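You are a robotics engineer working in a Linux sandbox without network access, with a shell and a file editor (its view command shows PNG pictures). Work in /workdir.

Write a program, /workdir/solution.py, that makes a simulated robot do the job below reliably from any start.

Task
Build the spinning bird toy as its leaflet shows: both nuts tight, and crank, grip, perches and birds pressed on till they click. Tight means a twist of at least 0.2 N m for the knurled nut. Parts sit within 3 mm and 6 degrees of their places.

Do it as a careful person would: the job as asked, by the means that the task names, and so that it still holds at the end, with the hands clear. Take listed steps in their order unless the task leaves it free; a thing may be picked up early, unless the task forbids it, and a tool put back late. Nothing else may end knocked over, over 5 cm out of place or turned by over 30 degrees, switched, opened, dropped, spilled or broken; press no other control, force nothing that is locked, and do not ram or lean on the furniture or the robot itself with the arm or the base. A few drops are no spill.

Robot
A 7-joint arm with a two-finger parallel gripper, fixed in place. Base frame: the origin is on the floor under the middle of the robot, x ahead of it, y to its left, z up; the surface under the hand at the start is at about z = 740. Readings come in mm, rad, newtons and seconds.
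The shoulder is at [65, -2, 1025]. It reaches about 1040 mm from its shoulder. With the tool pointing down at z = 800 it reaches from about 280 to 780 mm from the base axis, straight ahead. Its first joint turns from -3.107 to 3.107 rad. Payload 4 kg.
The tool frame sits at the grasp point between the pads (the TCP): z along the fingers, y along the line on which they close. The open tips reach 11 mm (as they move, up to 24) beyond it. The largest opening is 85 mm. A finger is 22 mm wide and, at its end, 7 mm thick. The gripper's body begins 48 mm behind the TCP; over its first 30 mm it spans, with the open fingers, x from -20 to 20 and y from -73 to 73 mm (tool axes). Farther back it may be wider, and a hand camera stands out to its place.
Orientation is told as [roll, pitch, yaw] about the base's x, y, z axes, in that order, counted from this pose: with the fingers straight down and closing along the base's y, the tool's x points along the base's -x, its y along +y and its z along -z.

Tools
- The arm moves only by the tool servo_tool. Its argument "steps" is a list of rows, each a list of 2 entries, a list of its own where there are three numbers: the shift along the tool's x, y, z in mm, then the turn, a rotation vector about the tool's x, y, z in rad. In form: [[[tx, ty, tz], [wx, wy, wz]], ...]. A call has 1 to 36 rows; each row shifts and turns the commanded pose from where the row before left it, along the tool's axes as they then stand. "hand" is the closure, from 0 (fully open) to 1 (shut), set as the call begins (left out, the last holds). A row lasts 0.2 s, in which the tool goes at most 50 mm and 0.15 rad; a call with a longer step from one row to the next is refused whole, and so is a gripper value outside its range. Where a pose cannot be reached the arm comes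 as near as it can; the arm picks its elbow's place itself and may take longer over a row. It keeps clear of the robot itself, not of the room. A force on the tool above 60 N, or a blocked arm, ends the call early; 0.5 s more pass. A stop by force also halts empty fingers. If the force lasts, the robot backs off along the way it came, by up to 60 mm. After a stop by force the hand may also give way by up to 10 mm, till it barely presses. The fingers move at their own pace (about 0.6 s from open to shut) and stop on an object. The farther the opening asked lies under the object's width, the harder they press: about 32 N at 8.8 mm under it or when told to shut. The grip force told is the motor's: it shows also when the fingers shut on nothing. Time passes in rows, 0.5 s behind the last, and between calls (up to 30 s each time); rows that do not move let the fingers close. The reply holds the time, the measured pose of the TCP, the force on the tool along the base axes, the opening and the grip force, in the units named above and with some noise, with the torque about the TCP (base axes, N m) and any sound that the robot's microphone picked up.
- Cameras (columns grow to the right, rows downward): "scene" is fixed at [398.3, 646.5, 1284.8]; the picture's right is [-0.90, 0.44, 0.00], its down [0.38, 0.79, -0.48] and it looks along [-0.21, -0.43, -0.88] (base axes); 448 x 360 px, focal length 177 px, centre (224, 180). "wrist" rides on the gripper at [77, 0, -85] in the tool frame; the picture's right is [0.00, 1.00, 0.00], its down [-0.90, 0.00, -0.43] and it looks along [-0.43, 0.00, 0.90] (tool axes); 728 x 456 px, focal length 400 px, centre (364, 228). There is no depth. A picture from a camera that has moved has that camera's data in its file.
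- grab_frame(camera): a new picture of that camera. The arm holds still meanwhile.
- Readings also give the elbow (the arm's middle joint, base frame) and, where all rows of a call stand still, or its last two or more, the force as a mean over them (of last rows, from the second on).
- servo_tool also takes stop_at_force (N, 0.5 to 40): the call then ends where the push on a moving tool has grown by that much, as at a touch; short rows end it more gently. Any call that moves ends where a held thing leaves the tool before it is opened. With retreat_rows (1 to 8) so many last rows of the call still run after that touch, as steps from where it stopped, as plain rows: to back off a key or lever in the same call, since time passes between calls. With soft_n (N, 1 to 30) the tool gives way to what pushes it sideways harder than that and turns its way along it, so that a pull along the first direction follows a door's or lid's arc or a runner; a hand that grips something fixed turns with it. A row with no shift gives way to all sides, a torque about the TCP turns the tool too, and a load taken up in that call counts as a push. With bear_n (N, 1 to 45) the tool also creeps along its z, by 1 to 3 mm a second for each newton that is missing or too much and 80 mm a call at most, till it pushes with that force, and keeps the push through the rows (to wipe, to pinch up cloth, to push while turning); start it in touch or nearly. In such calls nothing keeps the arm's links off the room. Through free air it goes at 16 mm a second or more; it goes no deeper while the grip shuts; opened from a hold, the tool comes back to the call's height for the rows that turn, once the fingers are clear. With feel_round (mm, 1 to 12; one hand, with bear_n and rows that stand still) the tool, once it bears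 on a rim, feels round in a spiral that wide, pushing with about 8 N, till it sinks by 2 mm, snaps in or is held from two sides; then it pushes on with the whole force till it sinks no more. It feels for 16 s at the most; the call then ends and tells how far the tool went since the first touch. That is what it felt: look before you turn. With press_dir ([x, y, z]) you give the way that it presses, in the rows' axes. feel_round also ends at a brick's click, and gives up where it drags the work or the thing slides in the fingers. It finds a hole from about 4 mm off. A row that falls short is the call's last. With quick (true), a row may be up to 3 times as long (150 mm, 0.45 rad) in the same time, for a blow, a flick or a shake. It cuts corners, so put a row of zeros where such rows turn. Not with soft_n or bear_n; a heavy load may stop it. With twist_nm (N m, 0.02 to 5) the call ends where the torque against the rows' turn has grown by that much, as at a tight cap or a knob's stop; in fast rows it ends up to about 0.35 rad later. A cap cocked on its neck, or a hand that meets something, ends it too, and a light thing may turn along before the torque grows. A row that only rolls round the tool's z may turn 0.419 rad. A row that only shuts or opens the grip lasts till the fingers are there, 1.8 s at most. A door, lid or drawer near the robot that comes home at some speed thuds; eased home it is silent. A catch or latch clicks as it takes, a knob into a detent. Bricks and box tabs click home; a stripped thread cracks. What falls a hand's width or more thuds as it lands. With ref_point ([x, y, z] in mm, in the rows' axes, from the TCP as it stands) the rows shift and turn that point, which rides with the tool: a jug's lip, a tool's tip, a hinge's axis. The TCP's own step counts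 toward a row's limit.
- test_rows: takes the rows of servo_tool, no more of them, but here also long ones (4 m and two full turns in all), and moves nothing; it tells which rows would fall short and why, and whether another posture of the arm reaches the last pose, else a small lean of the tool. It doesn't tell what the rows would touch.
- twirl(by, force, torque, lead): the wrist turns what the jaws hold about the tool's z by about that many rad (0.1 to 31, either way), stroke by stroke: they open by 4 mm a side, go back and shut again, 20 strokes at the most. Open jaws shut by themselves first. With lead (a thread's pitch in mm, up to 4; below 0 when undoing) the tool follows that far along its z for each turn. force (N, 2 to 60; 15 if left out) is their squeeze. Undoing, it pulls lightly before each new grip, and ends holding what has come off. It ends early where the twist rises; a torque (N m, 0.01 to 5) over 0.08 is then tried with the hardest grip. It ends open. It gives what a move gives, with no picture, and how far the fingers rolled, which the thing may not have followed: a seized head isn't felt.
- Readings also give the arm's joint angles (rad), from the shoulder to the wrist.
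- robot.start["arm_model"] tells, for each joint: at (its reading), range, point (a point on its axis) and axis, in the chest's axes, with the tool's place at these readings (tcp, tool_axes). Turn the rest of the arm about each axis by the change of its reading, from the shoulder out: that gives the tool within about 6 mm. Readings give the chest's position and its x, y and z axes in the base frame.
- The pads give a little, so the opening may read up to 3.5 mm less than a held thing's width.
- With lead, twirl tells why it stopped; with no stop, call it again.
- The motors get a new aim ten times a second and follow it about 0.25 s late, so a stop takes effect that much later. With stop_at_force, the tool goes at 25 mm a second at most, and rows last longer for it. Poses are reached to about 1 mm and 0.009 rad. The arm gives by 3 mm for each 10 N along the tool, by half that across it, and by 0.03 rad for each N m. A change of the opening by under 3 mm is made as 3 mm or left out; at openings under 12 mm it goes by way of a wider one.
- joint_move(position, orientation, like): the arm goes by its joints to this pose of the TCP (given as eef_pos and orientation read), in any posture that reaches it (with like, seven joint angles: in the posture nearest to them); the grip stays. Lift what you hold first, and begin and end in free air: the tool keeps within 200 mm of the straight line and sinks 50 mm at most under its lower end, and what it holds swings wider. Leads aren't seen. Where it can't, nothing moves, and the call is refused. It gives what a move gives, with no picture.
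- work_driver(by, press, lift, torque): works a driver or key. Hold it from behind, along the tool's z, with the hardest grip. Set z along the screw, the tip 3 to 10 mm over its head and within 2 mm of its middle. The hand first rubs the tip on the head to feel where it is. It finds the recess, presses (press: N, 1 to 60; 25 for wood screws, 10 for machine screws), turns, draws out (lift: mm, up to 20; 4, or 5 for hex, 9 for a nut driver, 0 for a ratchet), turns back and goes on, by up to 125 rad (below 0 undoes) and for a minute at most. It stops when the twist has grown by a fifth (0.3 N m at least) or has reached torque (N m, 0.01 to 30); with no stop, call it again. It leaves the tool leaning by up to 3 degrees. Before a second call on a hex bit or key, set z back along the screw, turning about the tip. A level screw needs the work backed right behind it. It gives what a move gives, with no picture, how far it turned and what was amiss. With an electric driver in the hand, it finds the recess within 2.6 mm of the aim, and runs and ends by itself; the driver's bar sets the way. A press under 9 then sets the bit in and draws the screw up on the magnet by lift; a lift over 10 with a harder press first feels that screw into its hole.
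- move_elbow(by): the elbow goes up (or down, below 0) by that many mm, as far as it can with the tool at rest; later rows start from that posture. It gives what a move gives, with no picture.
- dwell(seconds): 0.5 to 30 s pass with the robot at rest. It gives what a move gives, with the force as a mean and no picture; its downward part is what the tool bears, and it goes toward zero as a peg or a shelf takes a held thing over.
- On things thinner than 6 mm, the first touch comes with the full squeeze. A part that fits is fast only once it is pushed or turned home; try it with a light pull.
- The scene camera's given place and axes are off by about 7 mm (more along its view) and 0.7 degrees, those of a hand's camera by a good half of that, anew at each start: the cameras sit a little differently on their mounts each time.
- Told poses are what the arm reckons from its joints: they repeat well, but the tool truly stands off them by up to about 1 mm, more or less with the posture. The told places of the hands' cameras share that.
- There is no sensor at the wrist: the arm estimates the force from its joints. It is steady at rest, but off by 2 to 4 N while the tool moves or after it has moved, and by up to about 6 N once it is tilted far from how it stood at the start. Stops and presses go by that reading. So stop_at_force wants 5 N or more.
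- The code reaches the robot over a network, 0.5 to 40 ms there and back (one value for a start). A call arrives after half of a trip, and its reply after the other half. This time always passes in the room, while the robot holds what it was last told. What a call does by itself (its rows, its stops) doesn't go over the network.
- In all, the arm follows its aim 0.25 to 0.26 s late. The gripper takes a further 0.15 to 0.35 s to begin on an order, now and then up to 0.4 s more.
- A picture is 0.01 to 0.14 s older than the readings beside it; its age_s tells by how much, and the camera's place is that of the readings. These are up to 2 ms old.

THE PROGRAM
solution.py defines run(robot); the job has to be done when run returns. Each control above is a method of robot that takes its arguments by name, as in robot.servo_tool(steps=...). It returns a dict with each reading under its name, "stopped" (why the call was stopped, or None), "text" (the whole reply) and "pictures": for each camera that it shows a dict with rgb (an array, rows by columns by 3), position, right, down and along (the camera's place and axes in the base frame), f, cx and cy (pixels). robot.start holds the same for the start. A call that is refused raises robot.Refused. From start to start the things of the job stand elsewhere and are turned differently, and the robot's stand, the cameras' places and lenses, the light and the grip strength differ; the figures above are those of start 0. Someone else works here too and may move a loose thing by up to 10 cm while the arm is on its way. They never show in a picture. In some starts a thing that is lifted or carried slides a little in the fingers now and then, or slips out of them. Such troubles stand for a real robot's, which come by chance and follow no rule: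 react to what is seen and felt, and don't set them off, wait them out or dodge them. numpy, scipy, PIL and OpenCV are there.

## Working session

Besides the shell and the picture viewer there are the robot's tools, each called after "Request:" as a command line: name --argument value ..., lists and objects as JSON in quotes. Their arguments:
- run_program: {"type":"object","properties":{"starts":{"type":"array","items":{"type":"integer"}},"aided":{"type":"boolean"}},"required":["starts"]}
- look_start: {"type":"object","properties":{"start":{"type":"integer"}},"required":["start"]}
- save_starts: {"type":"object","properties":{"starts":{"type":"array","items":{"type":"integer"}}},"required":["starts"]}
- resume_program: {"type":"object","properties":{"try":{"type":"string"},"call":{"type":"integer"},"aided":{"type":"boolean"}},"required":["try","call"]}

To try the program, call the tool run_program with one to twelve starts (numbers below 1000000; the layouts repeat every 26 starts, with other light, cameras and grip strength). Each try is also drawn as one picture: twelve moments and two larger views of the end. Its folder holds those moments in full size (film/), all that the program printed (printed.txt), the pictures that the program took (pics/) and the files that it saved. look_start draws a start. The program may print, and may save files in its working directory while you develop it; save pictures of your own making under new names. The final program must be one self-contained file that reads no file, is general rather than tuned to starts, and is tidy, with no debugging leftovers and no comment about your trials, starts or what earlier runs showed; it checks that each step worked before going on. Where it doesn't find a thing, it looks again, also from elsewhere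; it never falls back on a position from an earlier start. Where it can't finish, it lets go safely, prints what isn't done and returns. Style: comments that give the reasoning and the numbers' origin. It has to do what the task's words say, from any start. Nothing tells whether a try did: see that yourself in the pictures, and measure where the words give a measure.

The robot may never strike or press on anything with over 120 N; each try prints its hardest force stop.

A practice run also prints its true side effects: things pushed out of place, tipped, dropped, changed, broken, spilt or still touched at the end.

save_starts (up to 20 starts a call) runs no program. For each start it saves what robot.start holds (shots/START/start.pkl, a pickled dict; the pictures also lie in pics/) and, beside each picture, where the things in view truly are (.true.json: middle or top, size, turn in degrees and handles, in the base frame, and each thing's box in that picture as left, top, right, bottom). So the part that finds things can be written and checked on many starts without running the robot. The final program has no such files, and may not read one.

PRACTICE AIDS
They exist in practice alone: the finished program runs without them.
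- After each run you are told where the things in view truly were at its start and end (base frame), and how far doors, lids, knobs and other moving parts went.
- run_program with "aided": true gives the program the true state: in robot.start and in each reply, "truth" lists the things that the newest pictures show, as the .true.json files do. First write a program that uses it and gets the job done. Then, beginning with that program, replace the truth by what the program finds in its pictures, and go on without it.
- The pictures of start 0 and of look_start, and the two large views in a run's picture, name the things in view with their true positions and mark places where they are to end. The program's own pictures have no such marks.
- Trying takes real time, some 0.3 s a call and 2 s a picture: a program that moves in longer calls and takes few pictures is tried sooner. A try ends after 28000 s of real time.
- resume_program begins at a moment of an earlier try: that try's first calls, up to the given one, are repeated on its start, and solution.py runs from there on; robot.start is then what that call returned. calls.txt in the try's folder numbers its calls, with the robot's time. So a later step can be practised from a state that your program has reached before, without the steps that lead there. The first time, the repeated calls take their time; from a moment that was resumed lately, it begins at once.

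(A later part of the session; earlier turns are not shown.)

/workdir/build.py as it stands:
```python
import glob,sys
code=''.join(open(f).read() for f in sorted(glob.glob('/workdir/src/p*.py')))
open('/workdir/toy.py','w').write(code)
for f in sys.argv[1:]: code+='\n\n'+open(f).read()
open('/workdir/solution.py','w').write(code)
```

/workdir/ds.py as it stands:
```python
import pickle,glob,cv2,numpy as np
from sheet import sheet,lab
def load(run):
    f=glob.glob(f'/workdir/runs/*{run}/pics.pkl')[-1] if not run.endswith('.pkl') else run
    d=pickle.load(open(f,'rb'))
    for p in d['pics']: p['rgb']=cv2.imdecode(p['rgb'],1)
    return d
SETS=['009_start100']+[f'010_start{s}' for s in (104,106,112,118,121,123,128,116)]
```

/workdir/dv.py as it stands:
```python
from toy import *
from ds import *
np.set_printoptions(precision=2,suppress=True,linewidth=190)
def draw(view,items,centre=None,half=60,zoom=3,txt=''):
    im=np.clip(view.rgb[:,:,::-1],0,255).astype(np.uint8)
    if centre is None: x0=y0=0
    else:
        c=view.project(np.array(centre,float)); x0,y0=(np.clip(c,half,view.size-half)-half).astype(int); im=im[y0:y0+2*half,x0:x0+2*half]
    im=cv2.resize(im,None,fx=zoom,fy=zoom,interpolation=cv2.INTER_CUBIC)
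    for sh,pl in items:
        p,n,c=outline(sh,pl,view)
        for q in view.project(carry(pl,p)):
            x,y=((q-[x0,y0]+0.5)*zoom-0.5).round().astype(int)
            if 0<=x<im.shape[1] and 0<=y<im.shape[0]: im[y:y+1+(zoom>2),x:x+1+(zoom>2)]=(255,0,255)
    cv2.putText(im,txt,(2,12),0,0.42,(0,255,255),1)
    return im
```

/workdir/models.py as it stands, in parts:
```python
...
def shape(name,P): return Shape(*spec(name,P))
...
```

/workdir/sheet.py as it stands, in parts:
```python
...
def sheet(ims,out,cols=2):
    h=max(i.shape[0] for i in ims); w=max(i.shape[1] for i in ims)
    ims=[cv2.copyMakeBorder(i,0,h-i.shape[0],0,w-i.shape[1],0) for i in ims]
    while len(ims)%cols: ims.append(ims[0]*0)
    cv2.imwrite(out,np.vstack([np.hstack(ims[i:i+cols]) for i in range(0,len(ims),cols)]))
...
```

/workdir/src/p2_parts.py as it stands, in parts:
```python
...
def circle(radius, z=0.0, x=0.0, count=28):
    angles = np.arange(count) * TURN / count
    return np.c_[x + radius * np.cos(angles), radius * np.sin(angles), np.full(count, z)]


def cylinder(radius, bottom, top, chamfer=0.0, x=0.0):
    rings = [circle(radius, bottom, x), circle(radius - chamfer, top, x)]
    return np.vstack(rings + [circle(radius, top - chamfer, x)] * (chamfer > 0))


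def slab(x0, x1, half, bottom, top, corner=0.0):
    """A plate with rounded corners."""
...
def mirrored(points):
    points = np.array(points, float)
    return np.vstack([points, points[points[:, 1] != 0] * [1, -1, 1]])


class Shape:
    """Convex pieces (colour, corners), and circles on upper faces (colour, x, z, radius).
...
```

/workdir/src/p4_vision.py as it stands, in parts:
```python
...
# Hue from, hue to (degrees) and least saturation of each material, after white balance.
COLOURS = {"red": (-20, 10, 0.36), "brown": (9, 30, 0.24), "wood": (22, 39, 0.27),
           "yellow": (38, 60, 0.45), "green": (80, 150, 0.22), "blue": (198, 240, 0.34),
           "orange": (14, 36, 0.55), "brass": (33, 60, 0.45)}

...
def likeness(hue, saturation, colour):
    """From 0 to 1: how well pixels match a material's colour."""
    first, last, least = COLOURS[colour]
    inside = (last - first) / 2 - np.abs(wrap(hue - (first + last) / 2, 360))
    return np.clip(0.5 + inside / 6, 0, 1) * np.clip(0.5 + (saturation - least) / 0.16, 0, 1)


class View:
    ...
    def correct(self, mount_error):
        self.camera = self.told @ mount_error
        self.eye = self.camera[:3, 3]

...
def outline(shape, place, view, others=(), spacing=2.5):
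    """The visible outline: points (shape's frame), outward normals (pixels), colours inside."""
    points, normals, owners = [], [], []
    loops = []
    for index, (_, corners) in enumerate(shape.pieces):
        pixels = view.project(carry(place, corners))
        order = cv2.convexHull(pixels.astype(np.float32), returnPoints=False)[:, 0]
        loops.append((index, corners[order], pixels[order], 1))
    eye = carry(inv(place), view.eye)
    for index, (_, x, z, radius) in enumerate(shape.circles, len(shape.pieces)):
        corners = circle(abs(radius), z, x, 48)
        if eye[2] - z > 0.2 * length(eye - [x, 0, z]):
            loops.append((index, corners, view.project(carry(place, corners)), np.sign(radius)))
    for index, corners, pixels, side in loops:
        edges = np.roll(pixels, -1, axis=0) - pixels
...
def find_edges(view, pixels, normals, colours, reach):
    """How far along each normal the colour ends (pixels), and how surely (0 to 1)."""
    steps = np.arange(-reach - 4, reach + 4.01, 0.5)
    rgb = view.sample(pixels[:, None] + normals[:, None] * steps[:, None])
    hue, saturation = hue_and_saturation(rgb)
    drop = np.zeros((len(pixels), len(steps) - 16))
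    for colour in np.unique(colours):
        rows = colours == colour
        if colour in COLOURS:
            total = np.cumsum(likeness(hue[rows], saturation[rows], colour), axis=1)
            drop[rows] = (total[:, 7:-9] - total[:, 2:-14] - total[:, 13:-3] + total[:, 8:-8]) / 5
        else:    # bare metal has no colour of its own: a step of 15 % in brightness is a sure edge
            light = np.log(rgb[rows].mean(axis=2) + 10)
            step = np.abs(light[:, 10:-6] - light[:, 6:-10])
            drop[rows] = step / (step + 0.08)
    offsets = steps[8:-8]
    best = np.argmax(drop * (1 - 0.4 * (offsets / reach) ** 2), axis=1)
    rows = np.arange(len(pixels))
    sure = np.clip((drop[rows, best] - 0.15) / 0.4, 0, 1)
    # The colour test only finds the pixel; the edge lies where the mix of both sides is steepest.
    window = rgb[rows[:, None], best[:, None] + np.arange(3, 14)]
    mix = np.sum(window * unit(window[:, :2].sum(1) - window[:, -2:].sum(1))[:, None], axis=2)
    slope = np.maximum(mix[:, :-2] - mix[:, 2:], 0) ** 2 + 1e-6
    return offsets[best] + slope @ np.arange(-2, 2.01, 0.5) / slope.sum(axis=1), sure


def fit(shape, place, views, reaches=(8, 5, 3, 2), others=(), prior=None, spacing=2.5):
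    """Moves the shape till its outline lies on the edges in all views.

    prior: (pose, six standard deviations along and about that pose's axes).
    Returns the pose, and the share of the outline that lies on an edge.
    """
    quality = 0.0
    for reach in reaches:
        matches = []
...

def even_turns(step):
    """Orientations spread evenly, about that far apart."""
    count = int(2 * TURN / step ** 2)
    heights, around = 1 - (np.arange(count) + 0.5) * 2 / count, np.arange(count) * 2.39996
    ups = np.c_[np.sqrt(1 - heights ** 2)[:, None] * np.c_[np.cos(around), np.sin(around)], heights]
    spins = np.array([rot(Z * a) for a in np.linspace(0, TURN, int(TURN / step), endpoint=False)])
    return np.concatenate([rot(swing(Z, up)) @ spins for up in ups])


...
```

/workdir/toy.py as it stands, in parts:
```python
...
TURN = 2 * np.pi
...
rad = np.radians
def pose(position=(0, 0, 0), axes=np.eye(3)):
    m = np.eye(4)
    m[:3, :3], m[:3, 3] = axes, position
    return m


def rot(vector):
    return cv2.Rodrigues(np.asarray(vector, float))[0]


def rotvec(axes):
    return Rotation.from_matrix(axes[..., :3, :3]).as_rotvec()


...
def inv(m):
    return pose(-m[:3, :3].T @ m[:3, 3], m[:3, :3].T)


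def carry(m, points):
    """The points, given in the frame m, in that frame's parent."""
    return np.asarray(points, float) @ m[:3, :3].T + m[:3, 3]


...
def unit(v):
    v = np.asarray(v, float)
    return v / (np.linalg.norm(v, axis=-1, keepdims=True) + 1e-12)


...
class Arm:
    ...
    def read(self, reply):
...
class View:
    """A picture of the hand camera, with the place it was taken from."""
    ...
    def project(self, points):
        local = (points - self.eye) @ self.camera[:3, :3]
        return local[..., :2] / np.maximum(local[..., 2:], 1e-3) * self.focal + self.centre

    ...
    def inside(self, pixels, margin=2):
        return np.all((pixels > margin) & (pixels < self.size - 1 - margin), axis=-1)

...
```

```bash
cd /workdir; python3 - <<'E'
s=open('/workdir/src/p2_parts.py').read()
s=s.replace('''    rings = [circle(radius, bottom, x), circle(radius - chamfer, top, x)]
    return np.vstack(rings + [circle(radius, top - chamfer, x)] * (chamfer > 0))''','''    rings = [circle(radius, bottom, x), circle(radius - chamfer, top, x)]
    if chamfer:
        rings.append(circle(radius, top - chamfer, x))
    return np.vstack(rings)''')
open('/workdir/src/p2_parts.py','w').write(s)
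E
python3 build.py; time python3 ba3.py 6,6,6,5,5,5,4,4,4,3,3,3,2,2,2
```

```text
6 {'base': 0.62, 'gear': 0.66, 'bridge': 0.63, 'nut': 0.6, 'crank': 0.61, 'grip': 0.53, 'perch': 0.77, 'bird': 0.3} 2
6 {'base': 0.79, 'gear': 0.76, 'bridge': 0.68, 'nut': 0.62, 'crank': 0.82, 'grip': 0.56, 'perch': 0.81, 'bird': 0.42} 3
6 {'base': 0.8, 'gear': 0.77, 'bridge': 0.71, 'nut': 0.68, 'crank': 0.82, 'grip': 0.66, 'perch': 0.81, 'bird': 0.57} 3
5 {'base': 0.81, 'gear': 0.77, 'bridge': 0.74, 'nut': 0.7, 'crank': 0.82, 'grip': 0.66, 'perch': 0.81, 'bird': 0.65} 2
5 {'base': 0.82, 'gear': 0.77, 'bridge': 0.77, 'nut': 0.7, 'crank': 0.83, 'grip': 0.67, 'perch': 0.82, 'bird': 0.67} 3
5 {'base': 0.82, 'gear': 0.77, 'bridge': 0.79, 'nut': 0.7, 'crank': 0.83, 'grip': 0.66, 'perch': 0.82, 'bird': 0.69} 3
4 {'base': 0.82, 'gear': 0.78, 'bridge': 0.79, 'nut': 0.71, 'crank': 0.83, 'grip': 0.66, 'perch': 0.82, 'bird': 0.71} 3
4 {'base': 0.83, 'gear': 0.78, 'bridge': 0.8, 'nut': 0.71, 'crank': 0.83, 'grip': 0.66, 'perch': 0.82, 'bird': 0.72} 3
4 {'base': 0.83, 'gear': 0.78, 'bridge': 0.8, 'nut': 0.71, 'crank': 0.83, 'grip': 0.67, 'perch': 0.82, 'bird': 0.72} 3
3 {'base': 0.83, 'gear': 0.78, 'bridge': 0.82, 'nut': 0.72, 'crank': 0.84, 'grip': 0.68, 'perch': 0.83, 'bird': 0.73} 3
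3 {'base': 0.83, 'gear': 0.78, 'bridge': 0.82, 'nut': 0.73, 'crank': 0.84, 'grip': 0.67, 'perch': 0.83, 'bird': 0.75} 3
3 {'base': 0.83, 'gear': 0.79, 'bridge': 0.82, 'nut': 0.73, 'crank': 0.84, 'grip': 0.68, 'perch': 0.83, 'bird': 0.75} 3
2 {'base': 0.83, 'gear': 0.8, 'bridge': 0.82, 'nut': 0.75, 'crank': 0.85, 'grip': 0.69, 'perch': 0.84, 'bird': 0.76} 2
2 {'base': 0.83, 'gear': 0.81, 'bridge': 0.82, 'nut': 0.74, 'crank': 0.85, 'grip': 0.67, 'perch': 0.84, 'bird': 0.76} 2
2 {'base': 0.83, 'gear': 0.81, 'bridge': 0.82, 'nut': 0.74, 'crank': 0.85, 'grip': 0.68, 'perch': 0.84, 'bird': 0.77} 2
{'bx0': -77.83, 'bx1': -21.14, 'bx2': 27.55, 'bx3': 76.24, 'ring': 12.88, 'bl': 142.44, 'bw': 41.67, 'bh': 11.84, 'bc': 2.68, 'bb': 1.83, 'pin_r': 2.9, 'pin_h': 17.5, 'wash': 6.5, 'post_x0': -125.76, 'post_x1': 125.75, 'post_r': 7.91, 'post_h': 14.05, 'stud_r': 3.83, 'stud_h': 34.28, 'g_th': 7.51, 'hub_r': 9.28, 'hub_z': 26.46, 'hub_c': 1.75, 'peg_r': 3.84, 'peg_h': 9.91, 'peg_c': 0.75, 'root12': 18.65, 'root16': 26.56, 'tip12': 27.25, 'tip16': 35.32, 'w0': 3.15, 'w1': 2.26, 'w2': 0.74, 'mid': 3.17, 'br_l': 140.72, 'br_w': 17.12, 'br_c': 8.48, 'br_h': 0.45, 'hole': 9.66, 'ehole': 4.6, 'nut_r': 12.62, 'nut_h': 12.53, 'nut_z': 2.33, 'nut_c': 0.08, 'nut_r2': 9.07, 'nut_hole': 4.16, 'cs_r': 8.94, 'cs_h': 13.0, 'cb_z': 20.42, 'cb_x0': -8.95, 'cb_x1': 34.5, 'cb_w0': 8.88, 'cb_w1': 6.73, 'cb_c': 4.56, 'cp_x': 27.94, 'cp_r': 2.9, 'cp_z': 30.4, 'gr_r': 7.74, 'gr_h': 23.27, 'gr_c': 2.32, 'gr_cz': 2.37, 'pe_r': 7.35, 'pe_h0': 29.47, 'pe_h1': 64.34, 'pe_h2': 99.46, 'pp_r': 3.95, 'pp_h': 9.87, 'bs_r': 7.92, 'bs_h': 10.42}
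body [[-13.2, 0.0, 14.6], [-16.9, 0.0, 18.8], [13.1, 0.0, 15.5], [15.6, 0.0, 20.6], [0.2, 2.8, 25.5], [0.0, 5.4, 9.5], [-9.8, 8.8, 15.5], [13.1, 6.8, 16.0], [-9.2, 7.9, 10.4], [8.1, 7.6, 10.2], [5.6, 6.1, 23.7], [-6.1, 6.7, 22.2]]
head [[5.9, 0.0, 22.5], [9.2, 0.0, 29.9], [17.5, 0.0, 23.6], [17.3, 0.0, 29.1], [14.9, 3.9, 31.6], [14.2, 3.9, 18.8], [9.2, 4.3, 29.0], [18.7, 3.5, 26.7]]
beak [[25.9, 0.0, 26.7], [17.6, 3.1, 26.2], [16.9, 0.0, 25.2], [17.3, 0.0, 29.2]]
tail [[-12.0, 3.4, 16.9], [-10.9, 2.9, 20.3], [-26.8, 6.1, 25.9], [-25.7, 5.9, 27.8]]
wing [[-15.3, 7.2, 21.9], [6.5, 9.2, 21.9], [-3.9, 9.2, 12.7], [-5.0, 8.9, 18.0]]
009_start100 [-0.5   1.14 -0.  ] [ 1.55 -3.63 -2.88] base z 768.65 [21.69 -0.82] flat z [749.84 750.52 750.11 750.06 763.93 751.11 750.51 749.85 749.68]
010_start104 [ 0.78 -0.9   1.82] [-0.93  0.5  -3.87] base z 770.53 [-0.11 -1.48] flat z [750.14 749.92 764.41 750.87 749.61 749.86]
010_start106 [0.19 4.68 8.04] [ 6.11 -3.72 -7.88] base z 769.21 [ 8.18 15.9 ] flat z [750.07 750.65 750.69 750.26 764.2  741.18 750.25 750.49]
010_start112 [-2.13 -0.21 -3.8 ] [ 5.16  1.55 -5.29] base z 771.03 [-2.28 -0.6 ] flat z [749.82 749.99 749.91 764.39 750.92 751.21 749.87 749.89]
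010_start118 [-3.14 -0.8   2.51] [ 0.34  0.23 -0.88] base z 770.8 [-1.07 -5.97] flat z [749.88 750.05 750.42 740.37 764.67 750.88 749.7  750.18]
010_start121 [3.92 0.23 7.96] [-8.88  7.31 -8.14] base z 768.89 [15.79  0.18] flat z [750.24 750.28 750.61 764.62 751.34 750.58 749.75 750.08]
010_start123 [ 1.11 -4.37  3.89] [ 2.06 -3.4  -6.09] base z 769.34 [13.68 15.97] flat z [750.24 749.76 750.06 750.06 764.56 751.23 749.87 750.03]
010_start128 [-1.93 -0.77  0.84] [-1.54  3.02 -0.18] base z 771.19 [-0.82 -1.3 ] flat z [749.82 750.23 750.51 764.55 751.45 750.09 750.49]
010_start116 [ 1.04 -3.18  4.09] [10.05 -1.51 -2.25] base z 768.86 [21.59  5.12] flat z [750.09 750.14 750.58 749.97 763.75 751.73 751.61 750.79 749.98]
real	0m46.500s
user	1m16.816s
sys	0m1.110s
```

```bash
cd /workdir; cat > t_ov.py <<'E'
from models import *
import sys
cal=pickle.load(open('cal.pkl','rb')); P=pickle.load(open('P.pkl','rb')); INST=pickle.load(open('inst.pkl','rb')); ims=[]
for s in sys.argv[1].split(','):
    s=[x for x in SETS if x.endswith(s)][0]; d=load(s)
    for it in INST:
        if it['set']==s and any(k in it['name'] for k in sys.argv[2].split(',')):
            for i in it['idx']:
                v=View(d['pics'][i],85,cal[s][0]); sh=shape(it['name'],P)
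                ims.append(draw(v,[(sh,it['pose'])],carry(it['pose'],sh.middle),int(sys.argv[3]),3,f"{it['name']} {it['q']:.2f}"))
sheet(ims[:15],'v/s.png',5 if int(sys.argv[3])<65 else 4)
for it in INST:
    if any(k in it['name'] for k in ('bird','grip')): print(it['name'][:6],round(it['q'],2),round(np.degrees(np.arccos(it['pose'][2,2]))),it['truth']['tilt'],carry(inv(it['pose']),it['truth']['centre']).round(1),end=' | ')
E
python3 t_ov.py 118 "bird,grip" 72
```

```text
crank  0.67 90 90 [ 0.1  0.3 10.6] | red bi 0.81 87 87 [-4.2  0.4 15.6] | yellow 0.79 87 87 [-3.8  0.6 15.7] | blue b 0.73 87 87 [-4.1  0.5 15.9] | crank  0.55 84 90 [ 0.8  0.4 11. ] | red bi 0.82 87 87 [-4.1  0.8 15.5] | yellow 0.81 87 87 [-3.4  1.  16.5] | blue b 0.66 87 87 [-4.   1.6 15.9] | crank  0.56 85 90 [-0.1 -0.1 10.7] | red bi 0.77 120 120 [-4.2  0.5 16.9] | yellow 0.77 87 87 [-5.2  0.3 16.5] | blue b 0.59 87 87 [-4.2 -0.9 16.1] | crank  0.81 90 90 [ 0.2  0.2 11.6] | red bi 0.79 57 57 [-3.5  0.7 16.2] | yellow 0.71 87 87 [-3.7  0.5 15.8] | blue b 0.8 87 87 [-3.8  0.2 15.7] | crank  0.78 91 90 [-0.4  0.5 12.6] | red bi 0.83 87 87 [-3.7  0.7 15.4] | blue b 0.78 110 110 [-4.9  0.6 15.6] | red bi 0.8 87 87 [-4.7  0.5 15.8] | yellow 0.78 124 124 [-4.1  0.1 15.2] | blue b 0.59 60 60 [-4.   1.  16.8] | crank  0.81 91 90 [-0.3  0.6 11.5] | red bi 0.76 87 87 [-3.8  0.8 15.2] | yellow 0.54 88 87 [-4.   0.6 15.3] | blue b 0.74 87 87 [-4.   0.3 16. ] | crank  0.82 91 90 [-0.4 -0.3 12.3] | crank  0.58 79 90 [ 1.1  0.2 10.4] | red bi 0.77 86 87 [-4.4  0.4 16.5] | yellow 0.75 87 87 [-4.5 -0.1 15.8] | blue b 0.73 87 87 [-3.9  0.2 16.4] | yellow 0.74 86 87 [-4.7  0.4 15.7] | blue b 0.77 86 86 [-4.1  0.9 15. ] | crank  0.68 90 90 [ 0.1  0.8 12. ] | red bi 0.76 87 87 [-3.2  0.1 16. ] | 
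```

View /workdir/v/s.png

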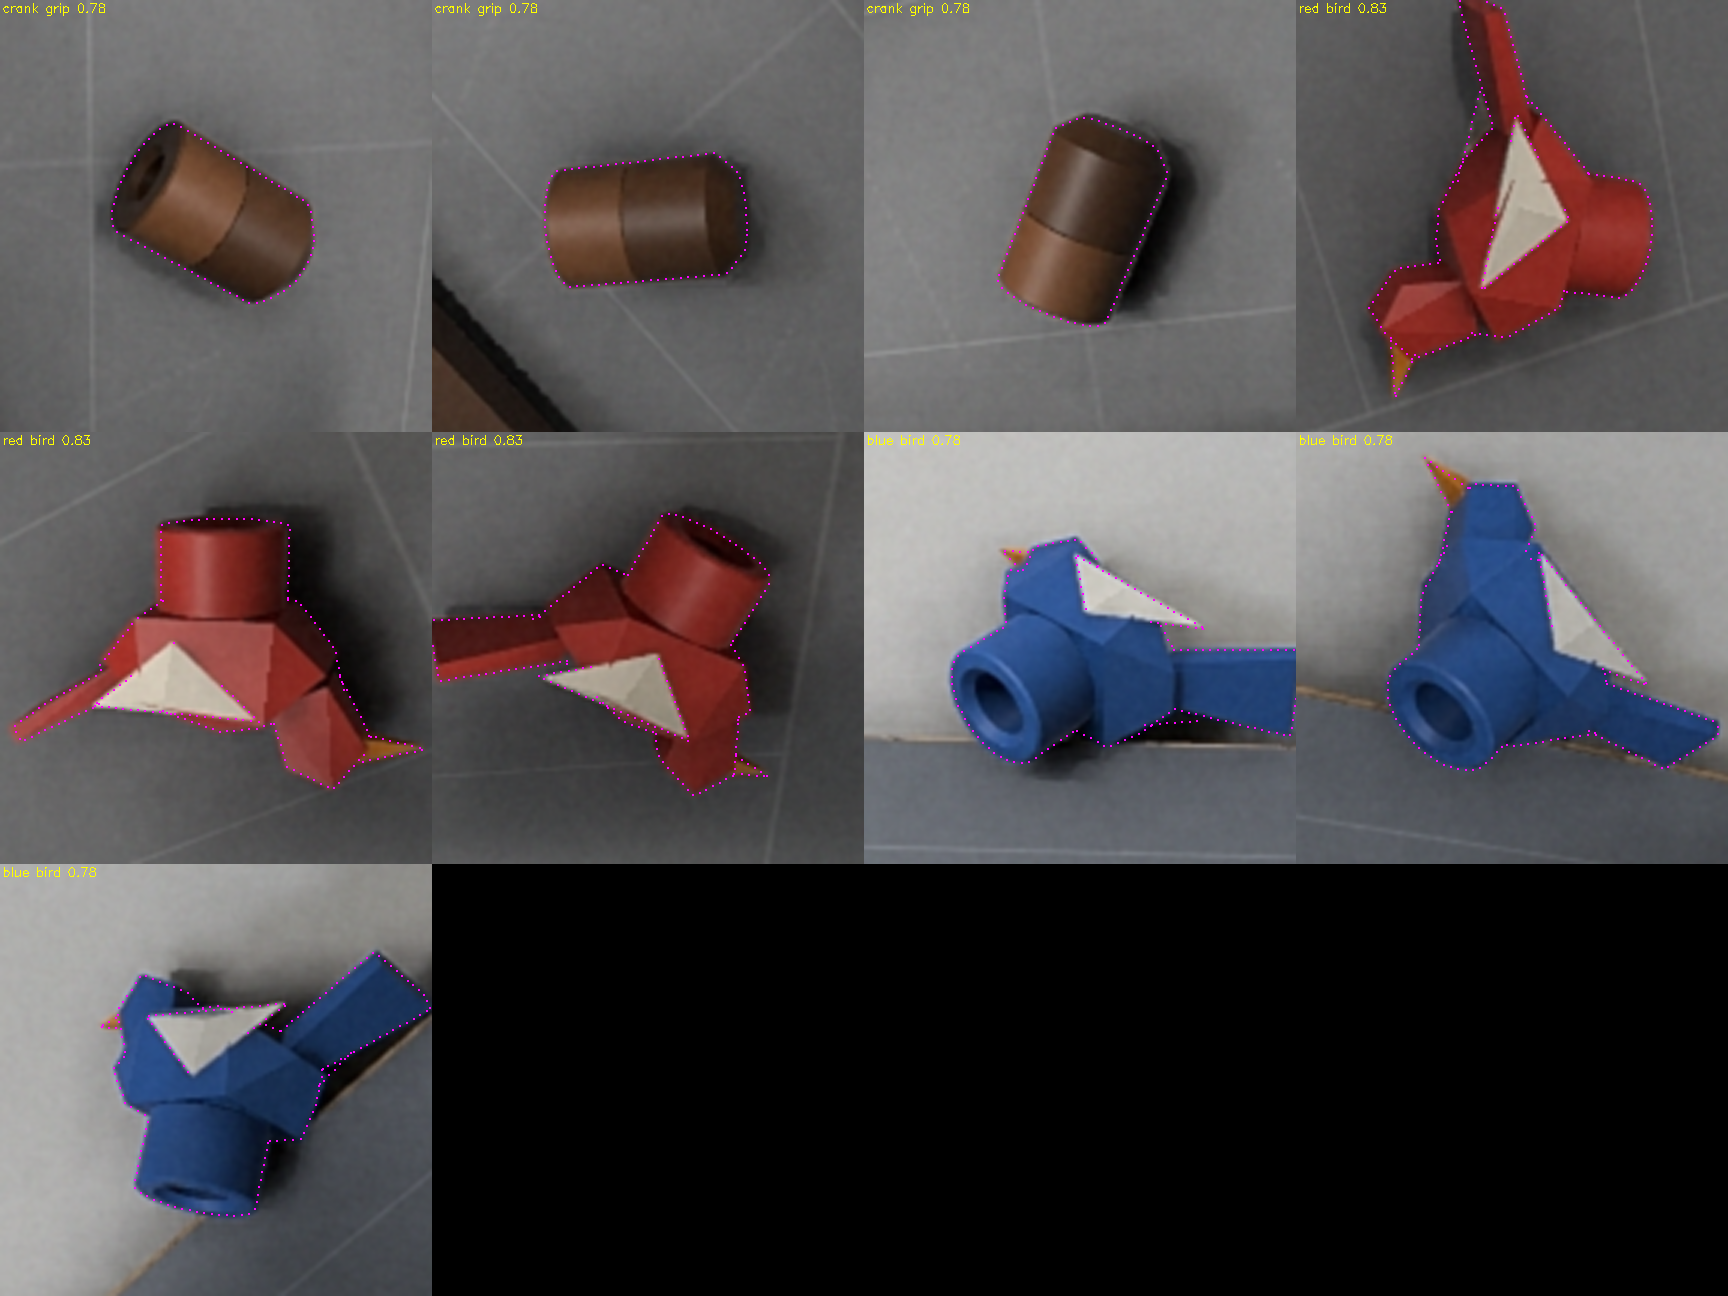

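```bash
cd /workdir; cat > t2.py <<'E'
from models import *
cal=pickle.load(open('cal.pkl','rb')); P=pickle.load(open('P.pkl','rb')); INST=pickle.load(open('inst.pkl','rb')); ims=[]
P.update(br_h=P['br_h'])
for s in ['010_start106','010_start104']:
    d=load(s)
    for it in INST:
        if it['set']!=s: continue
        sh=shape(it['name'],P)
        for i in it['idx']:
            v=View(d['pics'][i],85,cal[s][0])
            if 'nut' in it['name'] and it['truth']['tilt']>10: ims.append(draw(v,[(sh,it['pose'])],carry(it['pose'],sh.middle),55,4,f"{it['q']:.2f}"))
            if 'base' in it['name'] and s[-1]=='6':
                for x in (-125,125):
                    c=carry(it['pose'],[x,0,10])
                    if v.inside(v.project(c),40): ims.append(draw(v,[(sh,it['pose'])],c,73,3))
            if 'bridge' in it['name'] and s[-1]=='4':
                ims.append(draw(v,[(sh,it['pose'])],carry(it['pose'],[100,0,0]),110,2))
sheet(ims[:16],'v/s.png',4)
E
python3 t2.py
```

```text
(no output)
```

View /workdir/v/s.png

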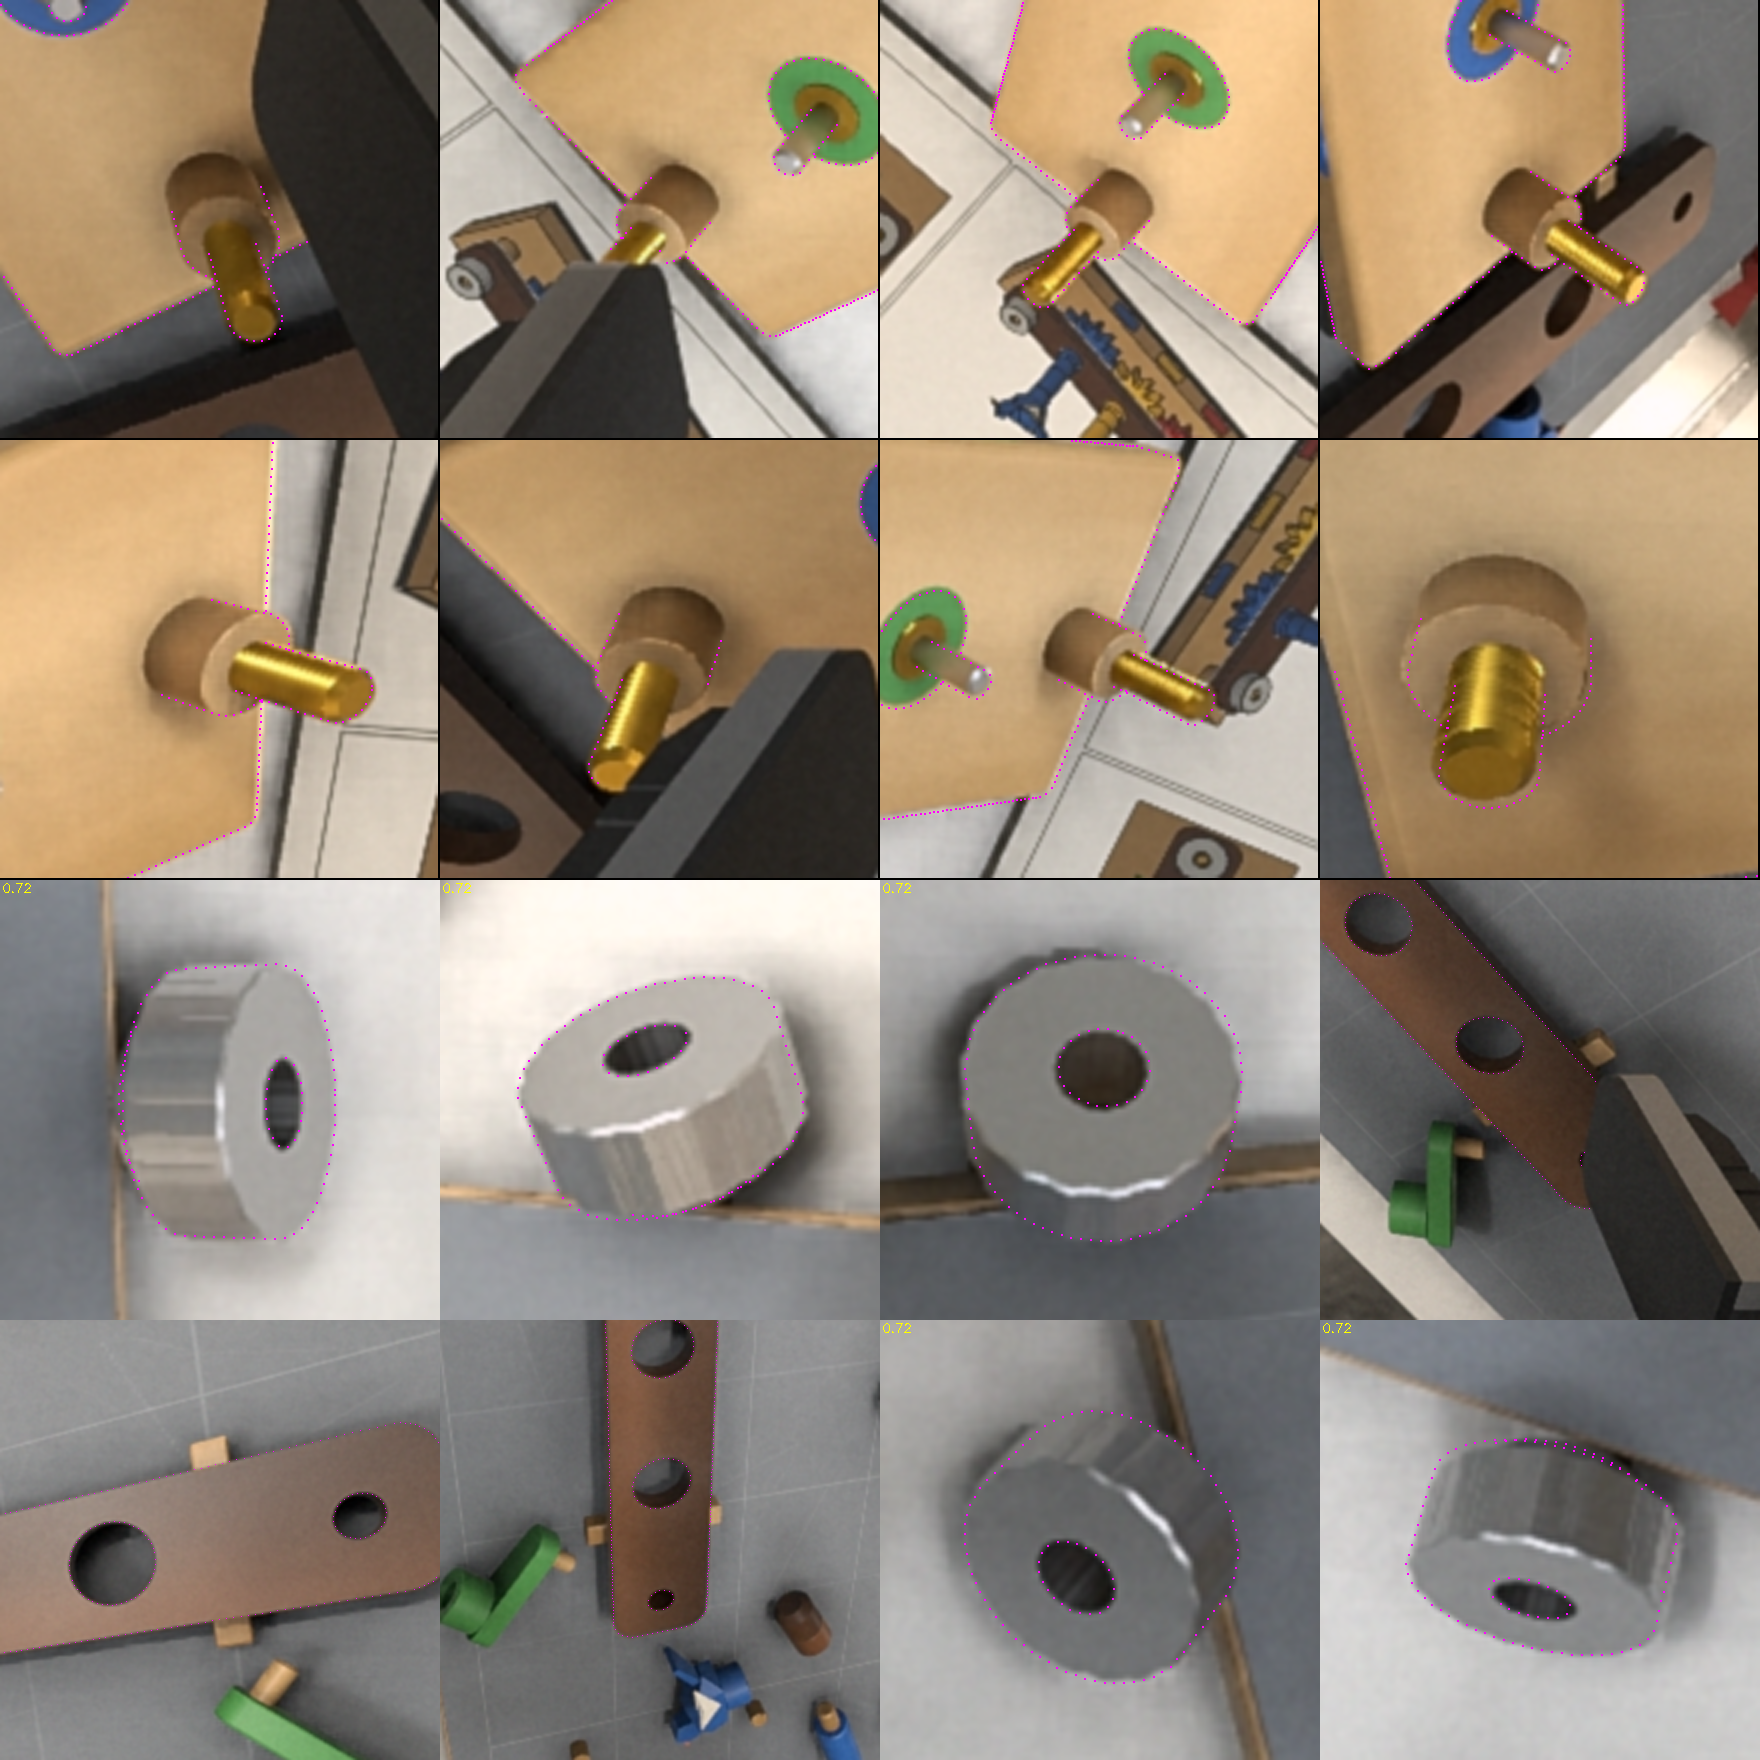

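```bash
cd /workdir; cat >> src/p2_parts.py <<'E'


# The base's frame lies in the middle of its top face, with x from the green to the blue pin.
PINS = {"green": -77.8, "red": -21.1, "yellow": 27.6, "blue": 76.3}
STUDS = (-125.8, 125.8)
BASE_HEIGHT, WASHER, PIN_TOP, POST_TOP, STUD_TOP = 20.8, 1.0, 18.0, 14.0, 35.0
BRIDGE_THICK, HUB_TOP, PEG, NUT_HEIGHT = 8.0, 27.0, 10.0, 14.0
CRANK_THROW, CRANK_TOP = 28.0, 21.0
TEETH = {"green": 16, "red": 12, "yellow": 12, "blue": 12}      # module 4
PERCHES = {"blue": 30.0, "yellow": 65.0, "red": 100.0}          # lengths without the peg

# Pieces of the colour "plain" hide things and are in the way, but show no usable edge.
BASE = Shape(
    [("wood", np.vstack([slab(-142.7, 142.7, 41.9, -12, -1.8, 2.7), slab(-141, 141, 40, -1, 0, 2.7)])),
     ("plain", slab(-141, 141, 40, -BASE_HEIGHT, -12, 2.7))]
    + [("metal", cylinder(2.9, 0, PIN_TOP - 0.4, 0.5, x)) for x in PINS.values()]
    + [("post", cylinder(7.9, 0, POST_TOP, 0.5, x)) for x in STUDS]
    + [("metal", cylinder(3.9, POST_TOP, STUD_TOP - 0.5, 0.7, x)) for x in STUDS],
    [(colour, x, 0, 13.0) for colour, x in PINS.items()])
BRIDGE = Shape(
    [("walnut", slab(-141, 141, 17.2, BRIDGE_THICK - 0.5, BRIDGE_THICK, 8.5)),
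     ("plain", slab(-140.5, 140.5, 16.7, 0, BRIDGE_THICK - 0.5, 8.5))],
    [("hole", x, BRIDGE_THICK, 9.65) for x in PINS.values()]
    + [("hole", x, BRIDGE_THICK, 4.6) for x in STUDS])
NUT = Shape([("metal", cylinder(12.7, 3.6, NUT_HEIGHT - 0.2, 0.2)), ("plain", cylinder(8.5, 0, 3.6))],
            [("hole", 0, NUT_HEIGHT - 0.2, 4.15)])
GRIP = Shape([("brown", cylinder(8, 0, 24, 2.4))])
CRANK = Shape([("green", cylinder(9.1, 0, 13.3)),
               ("green", np.vstack([slab(-9.1, 9, 9.1, 13.3, CRANK_TOP - 0.1, 4.6),
                                    slab(20, 34.8, 6.9, 13.3, CRANK_TOP - 0.1, 4.6)])),
               ("wood", cylinder(3.05, CRANK_TOP, CRANK_TOP + PEG, 0.7, CRANK_THROW))])


def gear_shape(colour):
    pitch = 2.0 * TEETH[colour]
    tooth = mirrored([[pitch + out, half, z] for out, half in ((-6, 3.35), (0.3, 2.45), (3.5, 0.9))
                      for z in (0, 7.9)])
    return Shape([(colour, cylinder(pitch - 5.2, 0, 7.9)), (colour, cylinder(9.35, 7.9, HUB_TOP, 1.75)),
                  ("wood", cylinder(4, HUB_TOP, HUB_TOP + PEG, 0.75))]
                 + [(colour, tooth @ rot(Z * TURN * k / TEETH[colour]).T) for k in range(TEETH[colour])])


def perch_shape(colour):
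    top = PERCHES[colour]
    return Shape([(colour, cylinder(7.5, 0, top, 0.4)), ("wood", cylinder(4, top, top + PEG, 0.75))])


def bird_shape(colour):
    """Socket, body, head, tail, beak and wings; x points to the beak."""
    body = [[-13.4, 0, 14.8], [-17, 0, 19], [13.3, 0, 15.7], [15.8, 0, 20.8], [0.2, 2.9, 25.9],
            [0, 5.4, 9.6], [-9.9, 9, 15.7], [13.3, 6.9, 16.2], [-9.3, 8, 10.4], [8.2, 7.7, 10.2],
            [5.7, 6.2, 24], [-6.2, 6.8, 22.5]]
    head = [[5.8, 0, 22.7], [9.1, 0, 30.3], [17.7, 0, 23.7], [17.5, 0, 29.4], [15, 4, 32],
            [14.3, 4, 18.9], [9.1, 4.4, 29.3], [18.9, 3.6, 26.9]]
    tail = [[-12, 3.5, 16.9], [-10.9, 3, 20.6], [-27, 6.2, 26], [-25.8, 6, 28.2]]
    beak = [[26.3, 0, 26.9], [17.6, 3.2, 26.4], [16.9, 0, 25.2], [17.3, 0, 29.5]]
    wing = np.array([[-15.3, 7.2, 22.1], [6.5, 9.2, 22.1], [-3.9, 9.2, 12.9], [-5, 8.9, 18.2]])
    return Shape([(colour, cylinder(8.05, 0, 10.6))] + [(colour, mirrored(p)) for p in (body, head, tail)]
                 + [("orange", mirrored(beak)), ("white", wing), ("white", wing * [1, -1, 1])])
E
python3 - <<'E'
s=open('/workdir/src/p4_vision.py').read()
a=s.index('def fit(shape'); b=s.index('def even_turns')
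s=s[:a]+'''class Match:
    """A shape's outline in one view, paired with the edges found near it."""

    def __init__(self, shape, place, view, reach, others=()):
        self.view = view
        self.points, self.normals, colours = outline(shape, place, view, others)
        self.found, self.sure = np.zeros((0, 2)), np.zeros(0)
        if len(self.points):
            pixels = view.project(carry(place, self.points))
            offsets, self.sure = find_edges(view, pixels, self.normals, colours, reach)
            self.found = pixels + self.normals * offsets[:, None]

    def linearised(self, place):
        """The misses (pixels), and how a small move of the shape or the camera makes up for them."""
        view, seen = self.view, inv(self.view.camera) @ place
        local = carry(seen, self.points)
        flat = local[:, :2] / local[:, 2:]
        pull = np.c_[self.normals, -np.sum(self.normals * flat, axis=1)] * view.focal / local[:, 2:]
        own = pull @ seen[:3, :3]
        misses = np.sum((self.found - flat * view.focal - view.centre) * self.normals, axis=1)
        return misses, np.c_[own, np.cross(self.points, own)], -np.c_[pull, np.cross(local, pull)]


def nudged(place, step):
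    return place @ pose(step[:3], rot(step[3:6]))


def fit(shape, place, views, reaches=(8, 5, 3, 2), others=(), prior=None):
    """Moves the shape till its outline lies on the edges in all views.

    prior: (pose, frame, six standard deviations along and about that frame's axes).
    Returns the pose, and the share of the outline that lies on an edge.
    """
    quality = 0.0
    for reach in reaches:
        matches = [Match(shape, place, view, reach, others) for view in views]
        sure = np.concatenate([match.sure for match in matches])
        if len(sure) < 12:
            return place, 0.0
        for _ in range(3):
            misses, rows, _ = map(np.concatenate, zip(*[match.linearised(place) for match in matches]))
            weights = sure / (1 + (misses / (0.25 * reach)) ** 2)
            # Light damping holds still what the outline cannot tell, as the spin of a cylinder.
            normal = rows.T @ (rows * weights[:, None]) + np.diag([0.3] * 3 + [300.0] * 3)
            pull = rows.T @ (weights * misses)
            if prior is not None:    # neighbouring edge points err together: count them as 2 px off
                expected, frame, spread = prior
                off = inv(frame) @ place @ inv(expected) @ frame
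                own = inv(frame) @ place
                lever = np.cross(own[:3, 3], own[:3, :3].T).T
                carried = np.block([[own[:3, :3], lever], [np.zeros((3, 3)), own[:3, :3]]])
                stiff = carried.T * (2.0 / np.asarray(spread, float)) ** 2
                normal += stiff @ carried
                pull -= stiff @ np.r_[off[:3, 3], rotvec(off)]
            place = nudged(place, np.linalg.solve(normal, pull))
        quality = np.mean(sure * np.exp(-(misses / 1.2) ** 2))
    return place, quality


def calibrate(shape, place, views):
    """Finds the camera's true seat on the hand, from views of one shape from all round."""
    mount_error = np.eye(4)
    for reach in (3, 2, 2, 2):
        matches = []
        for view in views:    # at first the views disagree, so each finds its edges by itself
            own = place
            if reach == 3:
                own, _ = fit(shape, place, [view], (16, 10, 6, 4),
                             prior=(place, place, [5, 5, 5, 0.02, 0.02, 0.03]))
            matches.append(Match(shape, own, view, reach))
        sure = np.concatenate([match.sure for match in matches])
        for scale in (20, 3, 1, 0.5) if reach == 3 else (0.5, 0.5):
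            misses, *rows = map(np.concatenate, zip(*[match.linearised(place) for match in matches]))
            rows, weights = np.hstack(rows), sure / (1 + (misses / scale) ** 2)
            damping = np.diag([0.3] * 3 + [300.0] * 3 + [0.3] * 3 + [1e4] * 3)
            step = np.linalg.solve(rows.T @ (rows * weights[:, None]) + damping, rows.T @ (weights * misses))
            place, mount_error = nudged(place, step), nudged(mount_error, step[6:])
            for view in views:
                view.correct(mount_error)
    return mount_error, place, np.mean(sure * np.exp(-(misses / 1.2) ** 2))


'''+s[b:]
s=s.replace('''COLOURS = {"red": (-20, 10, 0.36), "brown": (9, 30, 0.24), "wood": (22, 39, 0.27),
           "yellow": (38, 60, 0.45), "green": (80, 150, 0.22), "blue": (198, 240, 0.34),
           "orange": (14, 36, 0.55), "brass": (33, 60, 0.45)}''','''COLOURS = {"red": (-20, 10, 0.36), "brown": (9, 30, 0.24), "walnut": (9, 30, 0.22),
           "wood": (22, 39, 0.27), "yellow": (38, 60, 0.45), "green": (80, 150, 0.22),
           "blue": (198, 240, 0.34), "orange": (14, 36, 0.55)}''')
s=s.replace('''    for index, (_, corners) in enumerate(shape.pieces):
        pixels = view.project(carry(place, corners))
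        order''','''    for index, (colour, corners) in enumerate(shape.pieces):
        if colour == "plain":
            continue
        pixels = view.project(carry(place, corners))
        order''')
s=s.replace('''        if colour in COLOURS:
            total = np.cumsum(likeness(hue[rows], saturation[rows], colour), axis=1)
            drop[rows] = (total[:, 7:-9] - total[:, 2:-14] - total[:, 13:-3] + total[:, 8:-8]) / 5
        else:    # bare metal has no colour of its own: a step of 15 % in brightness is a sure edge
            light = np.log(rgb[rows].mean(axis=2) + 10)
            step = np.abs(light[:, 10:-6] - light[:, 6:-10])
            drop[rows] = step / (step + 0.08)
''','''        light = np.log(rgb[rows].mean(axis=2) + 10)
        rise = light[:, 10:-6] - light[:, 6:-10]
        if colour in COLOURS:
            total = np.cumsum(likeness(hue[rows], saturation[rows], colour), axis=1)
            drop[rows] = (total[:, 7:-9] - total[:, 2:-14] - total[:, 13:-3] + total[:, 8:-8]) / 5
        else:    # bare metal has no colour of its own: a step of 10 % in brightness is a sure edge
            drop[rows] = np.abs(rise) / (np.abs(rise) + 0.08)
        if colour == "brown":    # its shaded side is too dark to show a hue
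            drop[rows] = np.maximum(drop[rows], np.clip(rise * 2, 0, 0.7))
''')
s=s.replace('''    return offsets[best] + slope @ np.arange(-2, 2.01, 0.5) / slope.sum(axis=1), sure''','''    # Shading makes coloured parts look half a pixel smaller than their known sizes.
    shaded = 0.45 * np.isin(colours, list(COLOURS))
    return offsets[best] + slope @ np.arange(-2, 2.01, 0.5) / slope.sum(axis=1) + shaded, sure''')
open('/workdir/src/p4_vision.py','w').write(s)
E
python3 build.py
cat > t_cal.py <<'E'
from dv import *
import time
cal=pickle.load(open('cal.pkl','rb')); INST=pickle.load(open('inst.pkl','rb'))
def sh(n):
    c=n.split()[0]
    return BASE if 'base' in n else BRIDGE if 'bridge' in n else gear_shape(c) if 'gear' in n else NUT if 'nut' in n else GRIP if 'grip' in n else CRANK if 'crank' in n else perch_shape(c) if 'perch' in n else bird_shape(c)
if __name__=='__main__':
  R={}
  for s in SETS:
    d=load(s); t=d['truth']['toy base']; t0=time.time()
    V=[View(p,85) for p in d['pics'] if p['tag']=='base']
    B=pose(np.array(t['centre'])-[0,0,7.2]+np.random.normal(size=3)*2,rot(Z*rad(t['yaw']+1)))
    m,B2,e=calibrate(BASE,B,V); e0=inv(cal[s][0])@m
    print(s,e0[:3,3],rotvec(e0)*1000,B2[:3,3]-cal[s][1][:3,3],rotvec(inv(cal[s][1])@B2)*1000,round(e,3),round(time.time()-t0,1))
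    for it in INST:
        if it['set']==s and it['q']>0.4 and 'base' not in it['name']:
            S=sh(it['name']); V=[View(d['pics'][i],85,cal[s][0]) for i in it['idx']]
            p0=it['pose']@pose([0,0,-7.5 if 'bridge' in it['name'] else -1.2 if 'nut' in it['name'] else 0])
            p,q=fit(S,p0,V,(4,3,2,2))
            for v in V:
                p1,q1=fit(S,p,[v],(3,2,2,2),prior=(p,p,[20,20,20,.02,.02,.02]))
                R.setdefault(it['name'].split('[')[0].split()[-1],[]).append([q,(carry(p1,S.middle)-carry(p,S.middle))@unit(p[:3,3]-v.eye),p[2,3] if it['truth']['tilt']==0 and p[2,3]>745 else np.nan,np.degrees(np.arccos(p[2,2]))-it['truth']['tilt']])
  for k,v in R.items(): print(k,'q, depth err, z, tilt err: median',np.nanmedian(v,0),'sd',np.nanstd(v,0))
E
python3 t_cal.py 2>&1 | grep -v -i warn
```

```text
  for k,v in R.items(): print(k,'q, depth err, z, tilt err: median',np.nanmedian(v,0),'sd',np.nanstd(v,0))
  var = nanvar(a, axis=axis, dtype=dtype, out=out, ddof=ddof,
009_start100 [ 0.07 -0.16 -0.  ] [-0.66 -0.28  2.13] [ 0.03 -0.   -0.04] [ 0.9   0.07 -1.96] 0.864 0.6
010_start104 [ 0.41 -0.07 -0.12] [-0.27 -1.12  0.07] [0.01 0.07 0.12] [ 2.34 -0.92 -0.49] 0.848 0.5
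010_start106 [ 0.12  0.57 -0.18] [ 1.46 -0.4   1.4 ] [-0.12  0.04  0.33] [ 0.15  0.07 -1.7 ] 0.762 0.5
010_start112 [ 0.1   0.33 -0.49] [ 0.29 -0.9   2.12] [-0.2   0.01  0.5 ] [ 2.45  0.35 -2.3 ] 0.837 0.4
010_start118 [0.44 0.05 0.16] [ 0.3  -1.8   4.06] [-0.03 -0.01 -0.07] [ 0.45  1.04 -4.08] 0.816 0.5
010_start121 [ 0.01  0.59 -0.29] [ 1.61 -0.87  4.4 ] [-0.12  0.07  0.33] [-0.9  -0.88 -4.25] 0.885 0.4
010_start123 [ 0.46  0.36 -0.33] [ 0.7  -2.33  4.56] [-0.11 -0.01  0.36] [ 1.19  1.23 -4.63] 0.822 0.4
010_start128 [-0.24 -0.04 -0.06] [-0.06  0.89  1.18] [-0.01 -0.03  0.03] [ 0.22 -0.43 -0.92] 0.841 0.4
010_start116 [-0.6   0.44 -0.04] [ 0.61  2.33 -2.38] [-0.    0.09  0.42] [-2.07  1.25  3.31] 0.81 0.4
gear q, depth err, z, tilt err: median [  0.83   0.69 749.76   0.24] sd [0.07 0.54 0.24 0.16]
bridge q, depth err, z, tilt err: median [  0.82  -0.   756.96   0.48] sd [0.05 0.31 0.31 0.26]
nut q, depth err, z, tilt err: median [  0.74   0.68 749.89   0.95] sd [0.06 0.85 0.38 0.65]
crank q, depth err, z, tilt err: median [0.8  0.62  nan 0.16] sd [0.04 0.64  nan 0.62]
grip q, depth err, z, tilt err: median [0.66 1.    nan 0.22] sd [0.1  1.64  nan 3.97]
perch q, depth err, z, tilt err: median [  0.83  -0.82 749.56   0.14] sd [0.06 1.17 0.31 0.27]
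bird q, depth err, z, tilt err: median [ 0.76 -0.1    nan -0.08] sd [0.08 0.67  nan 0.38]
```

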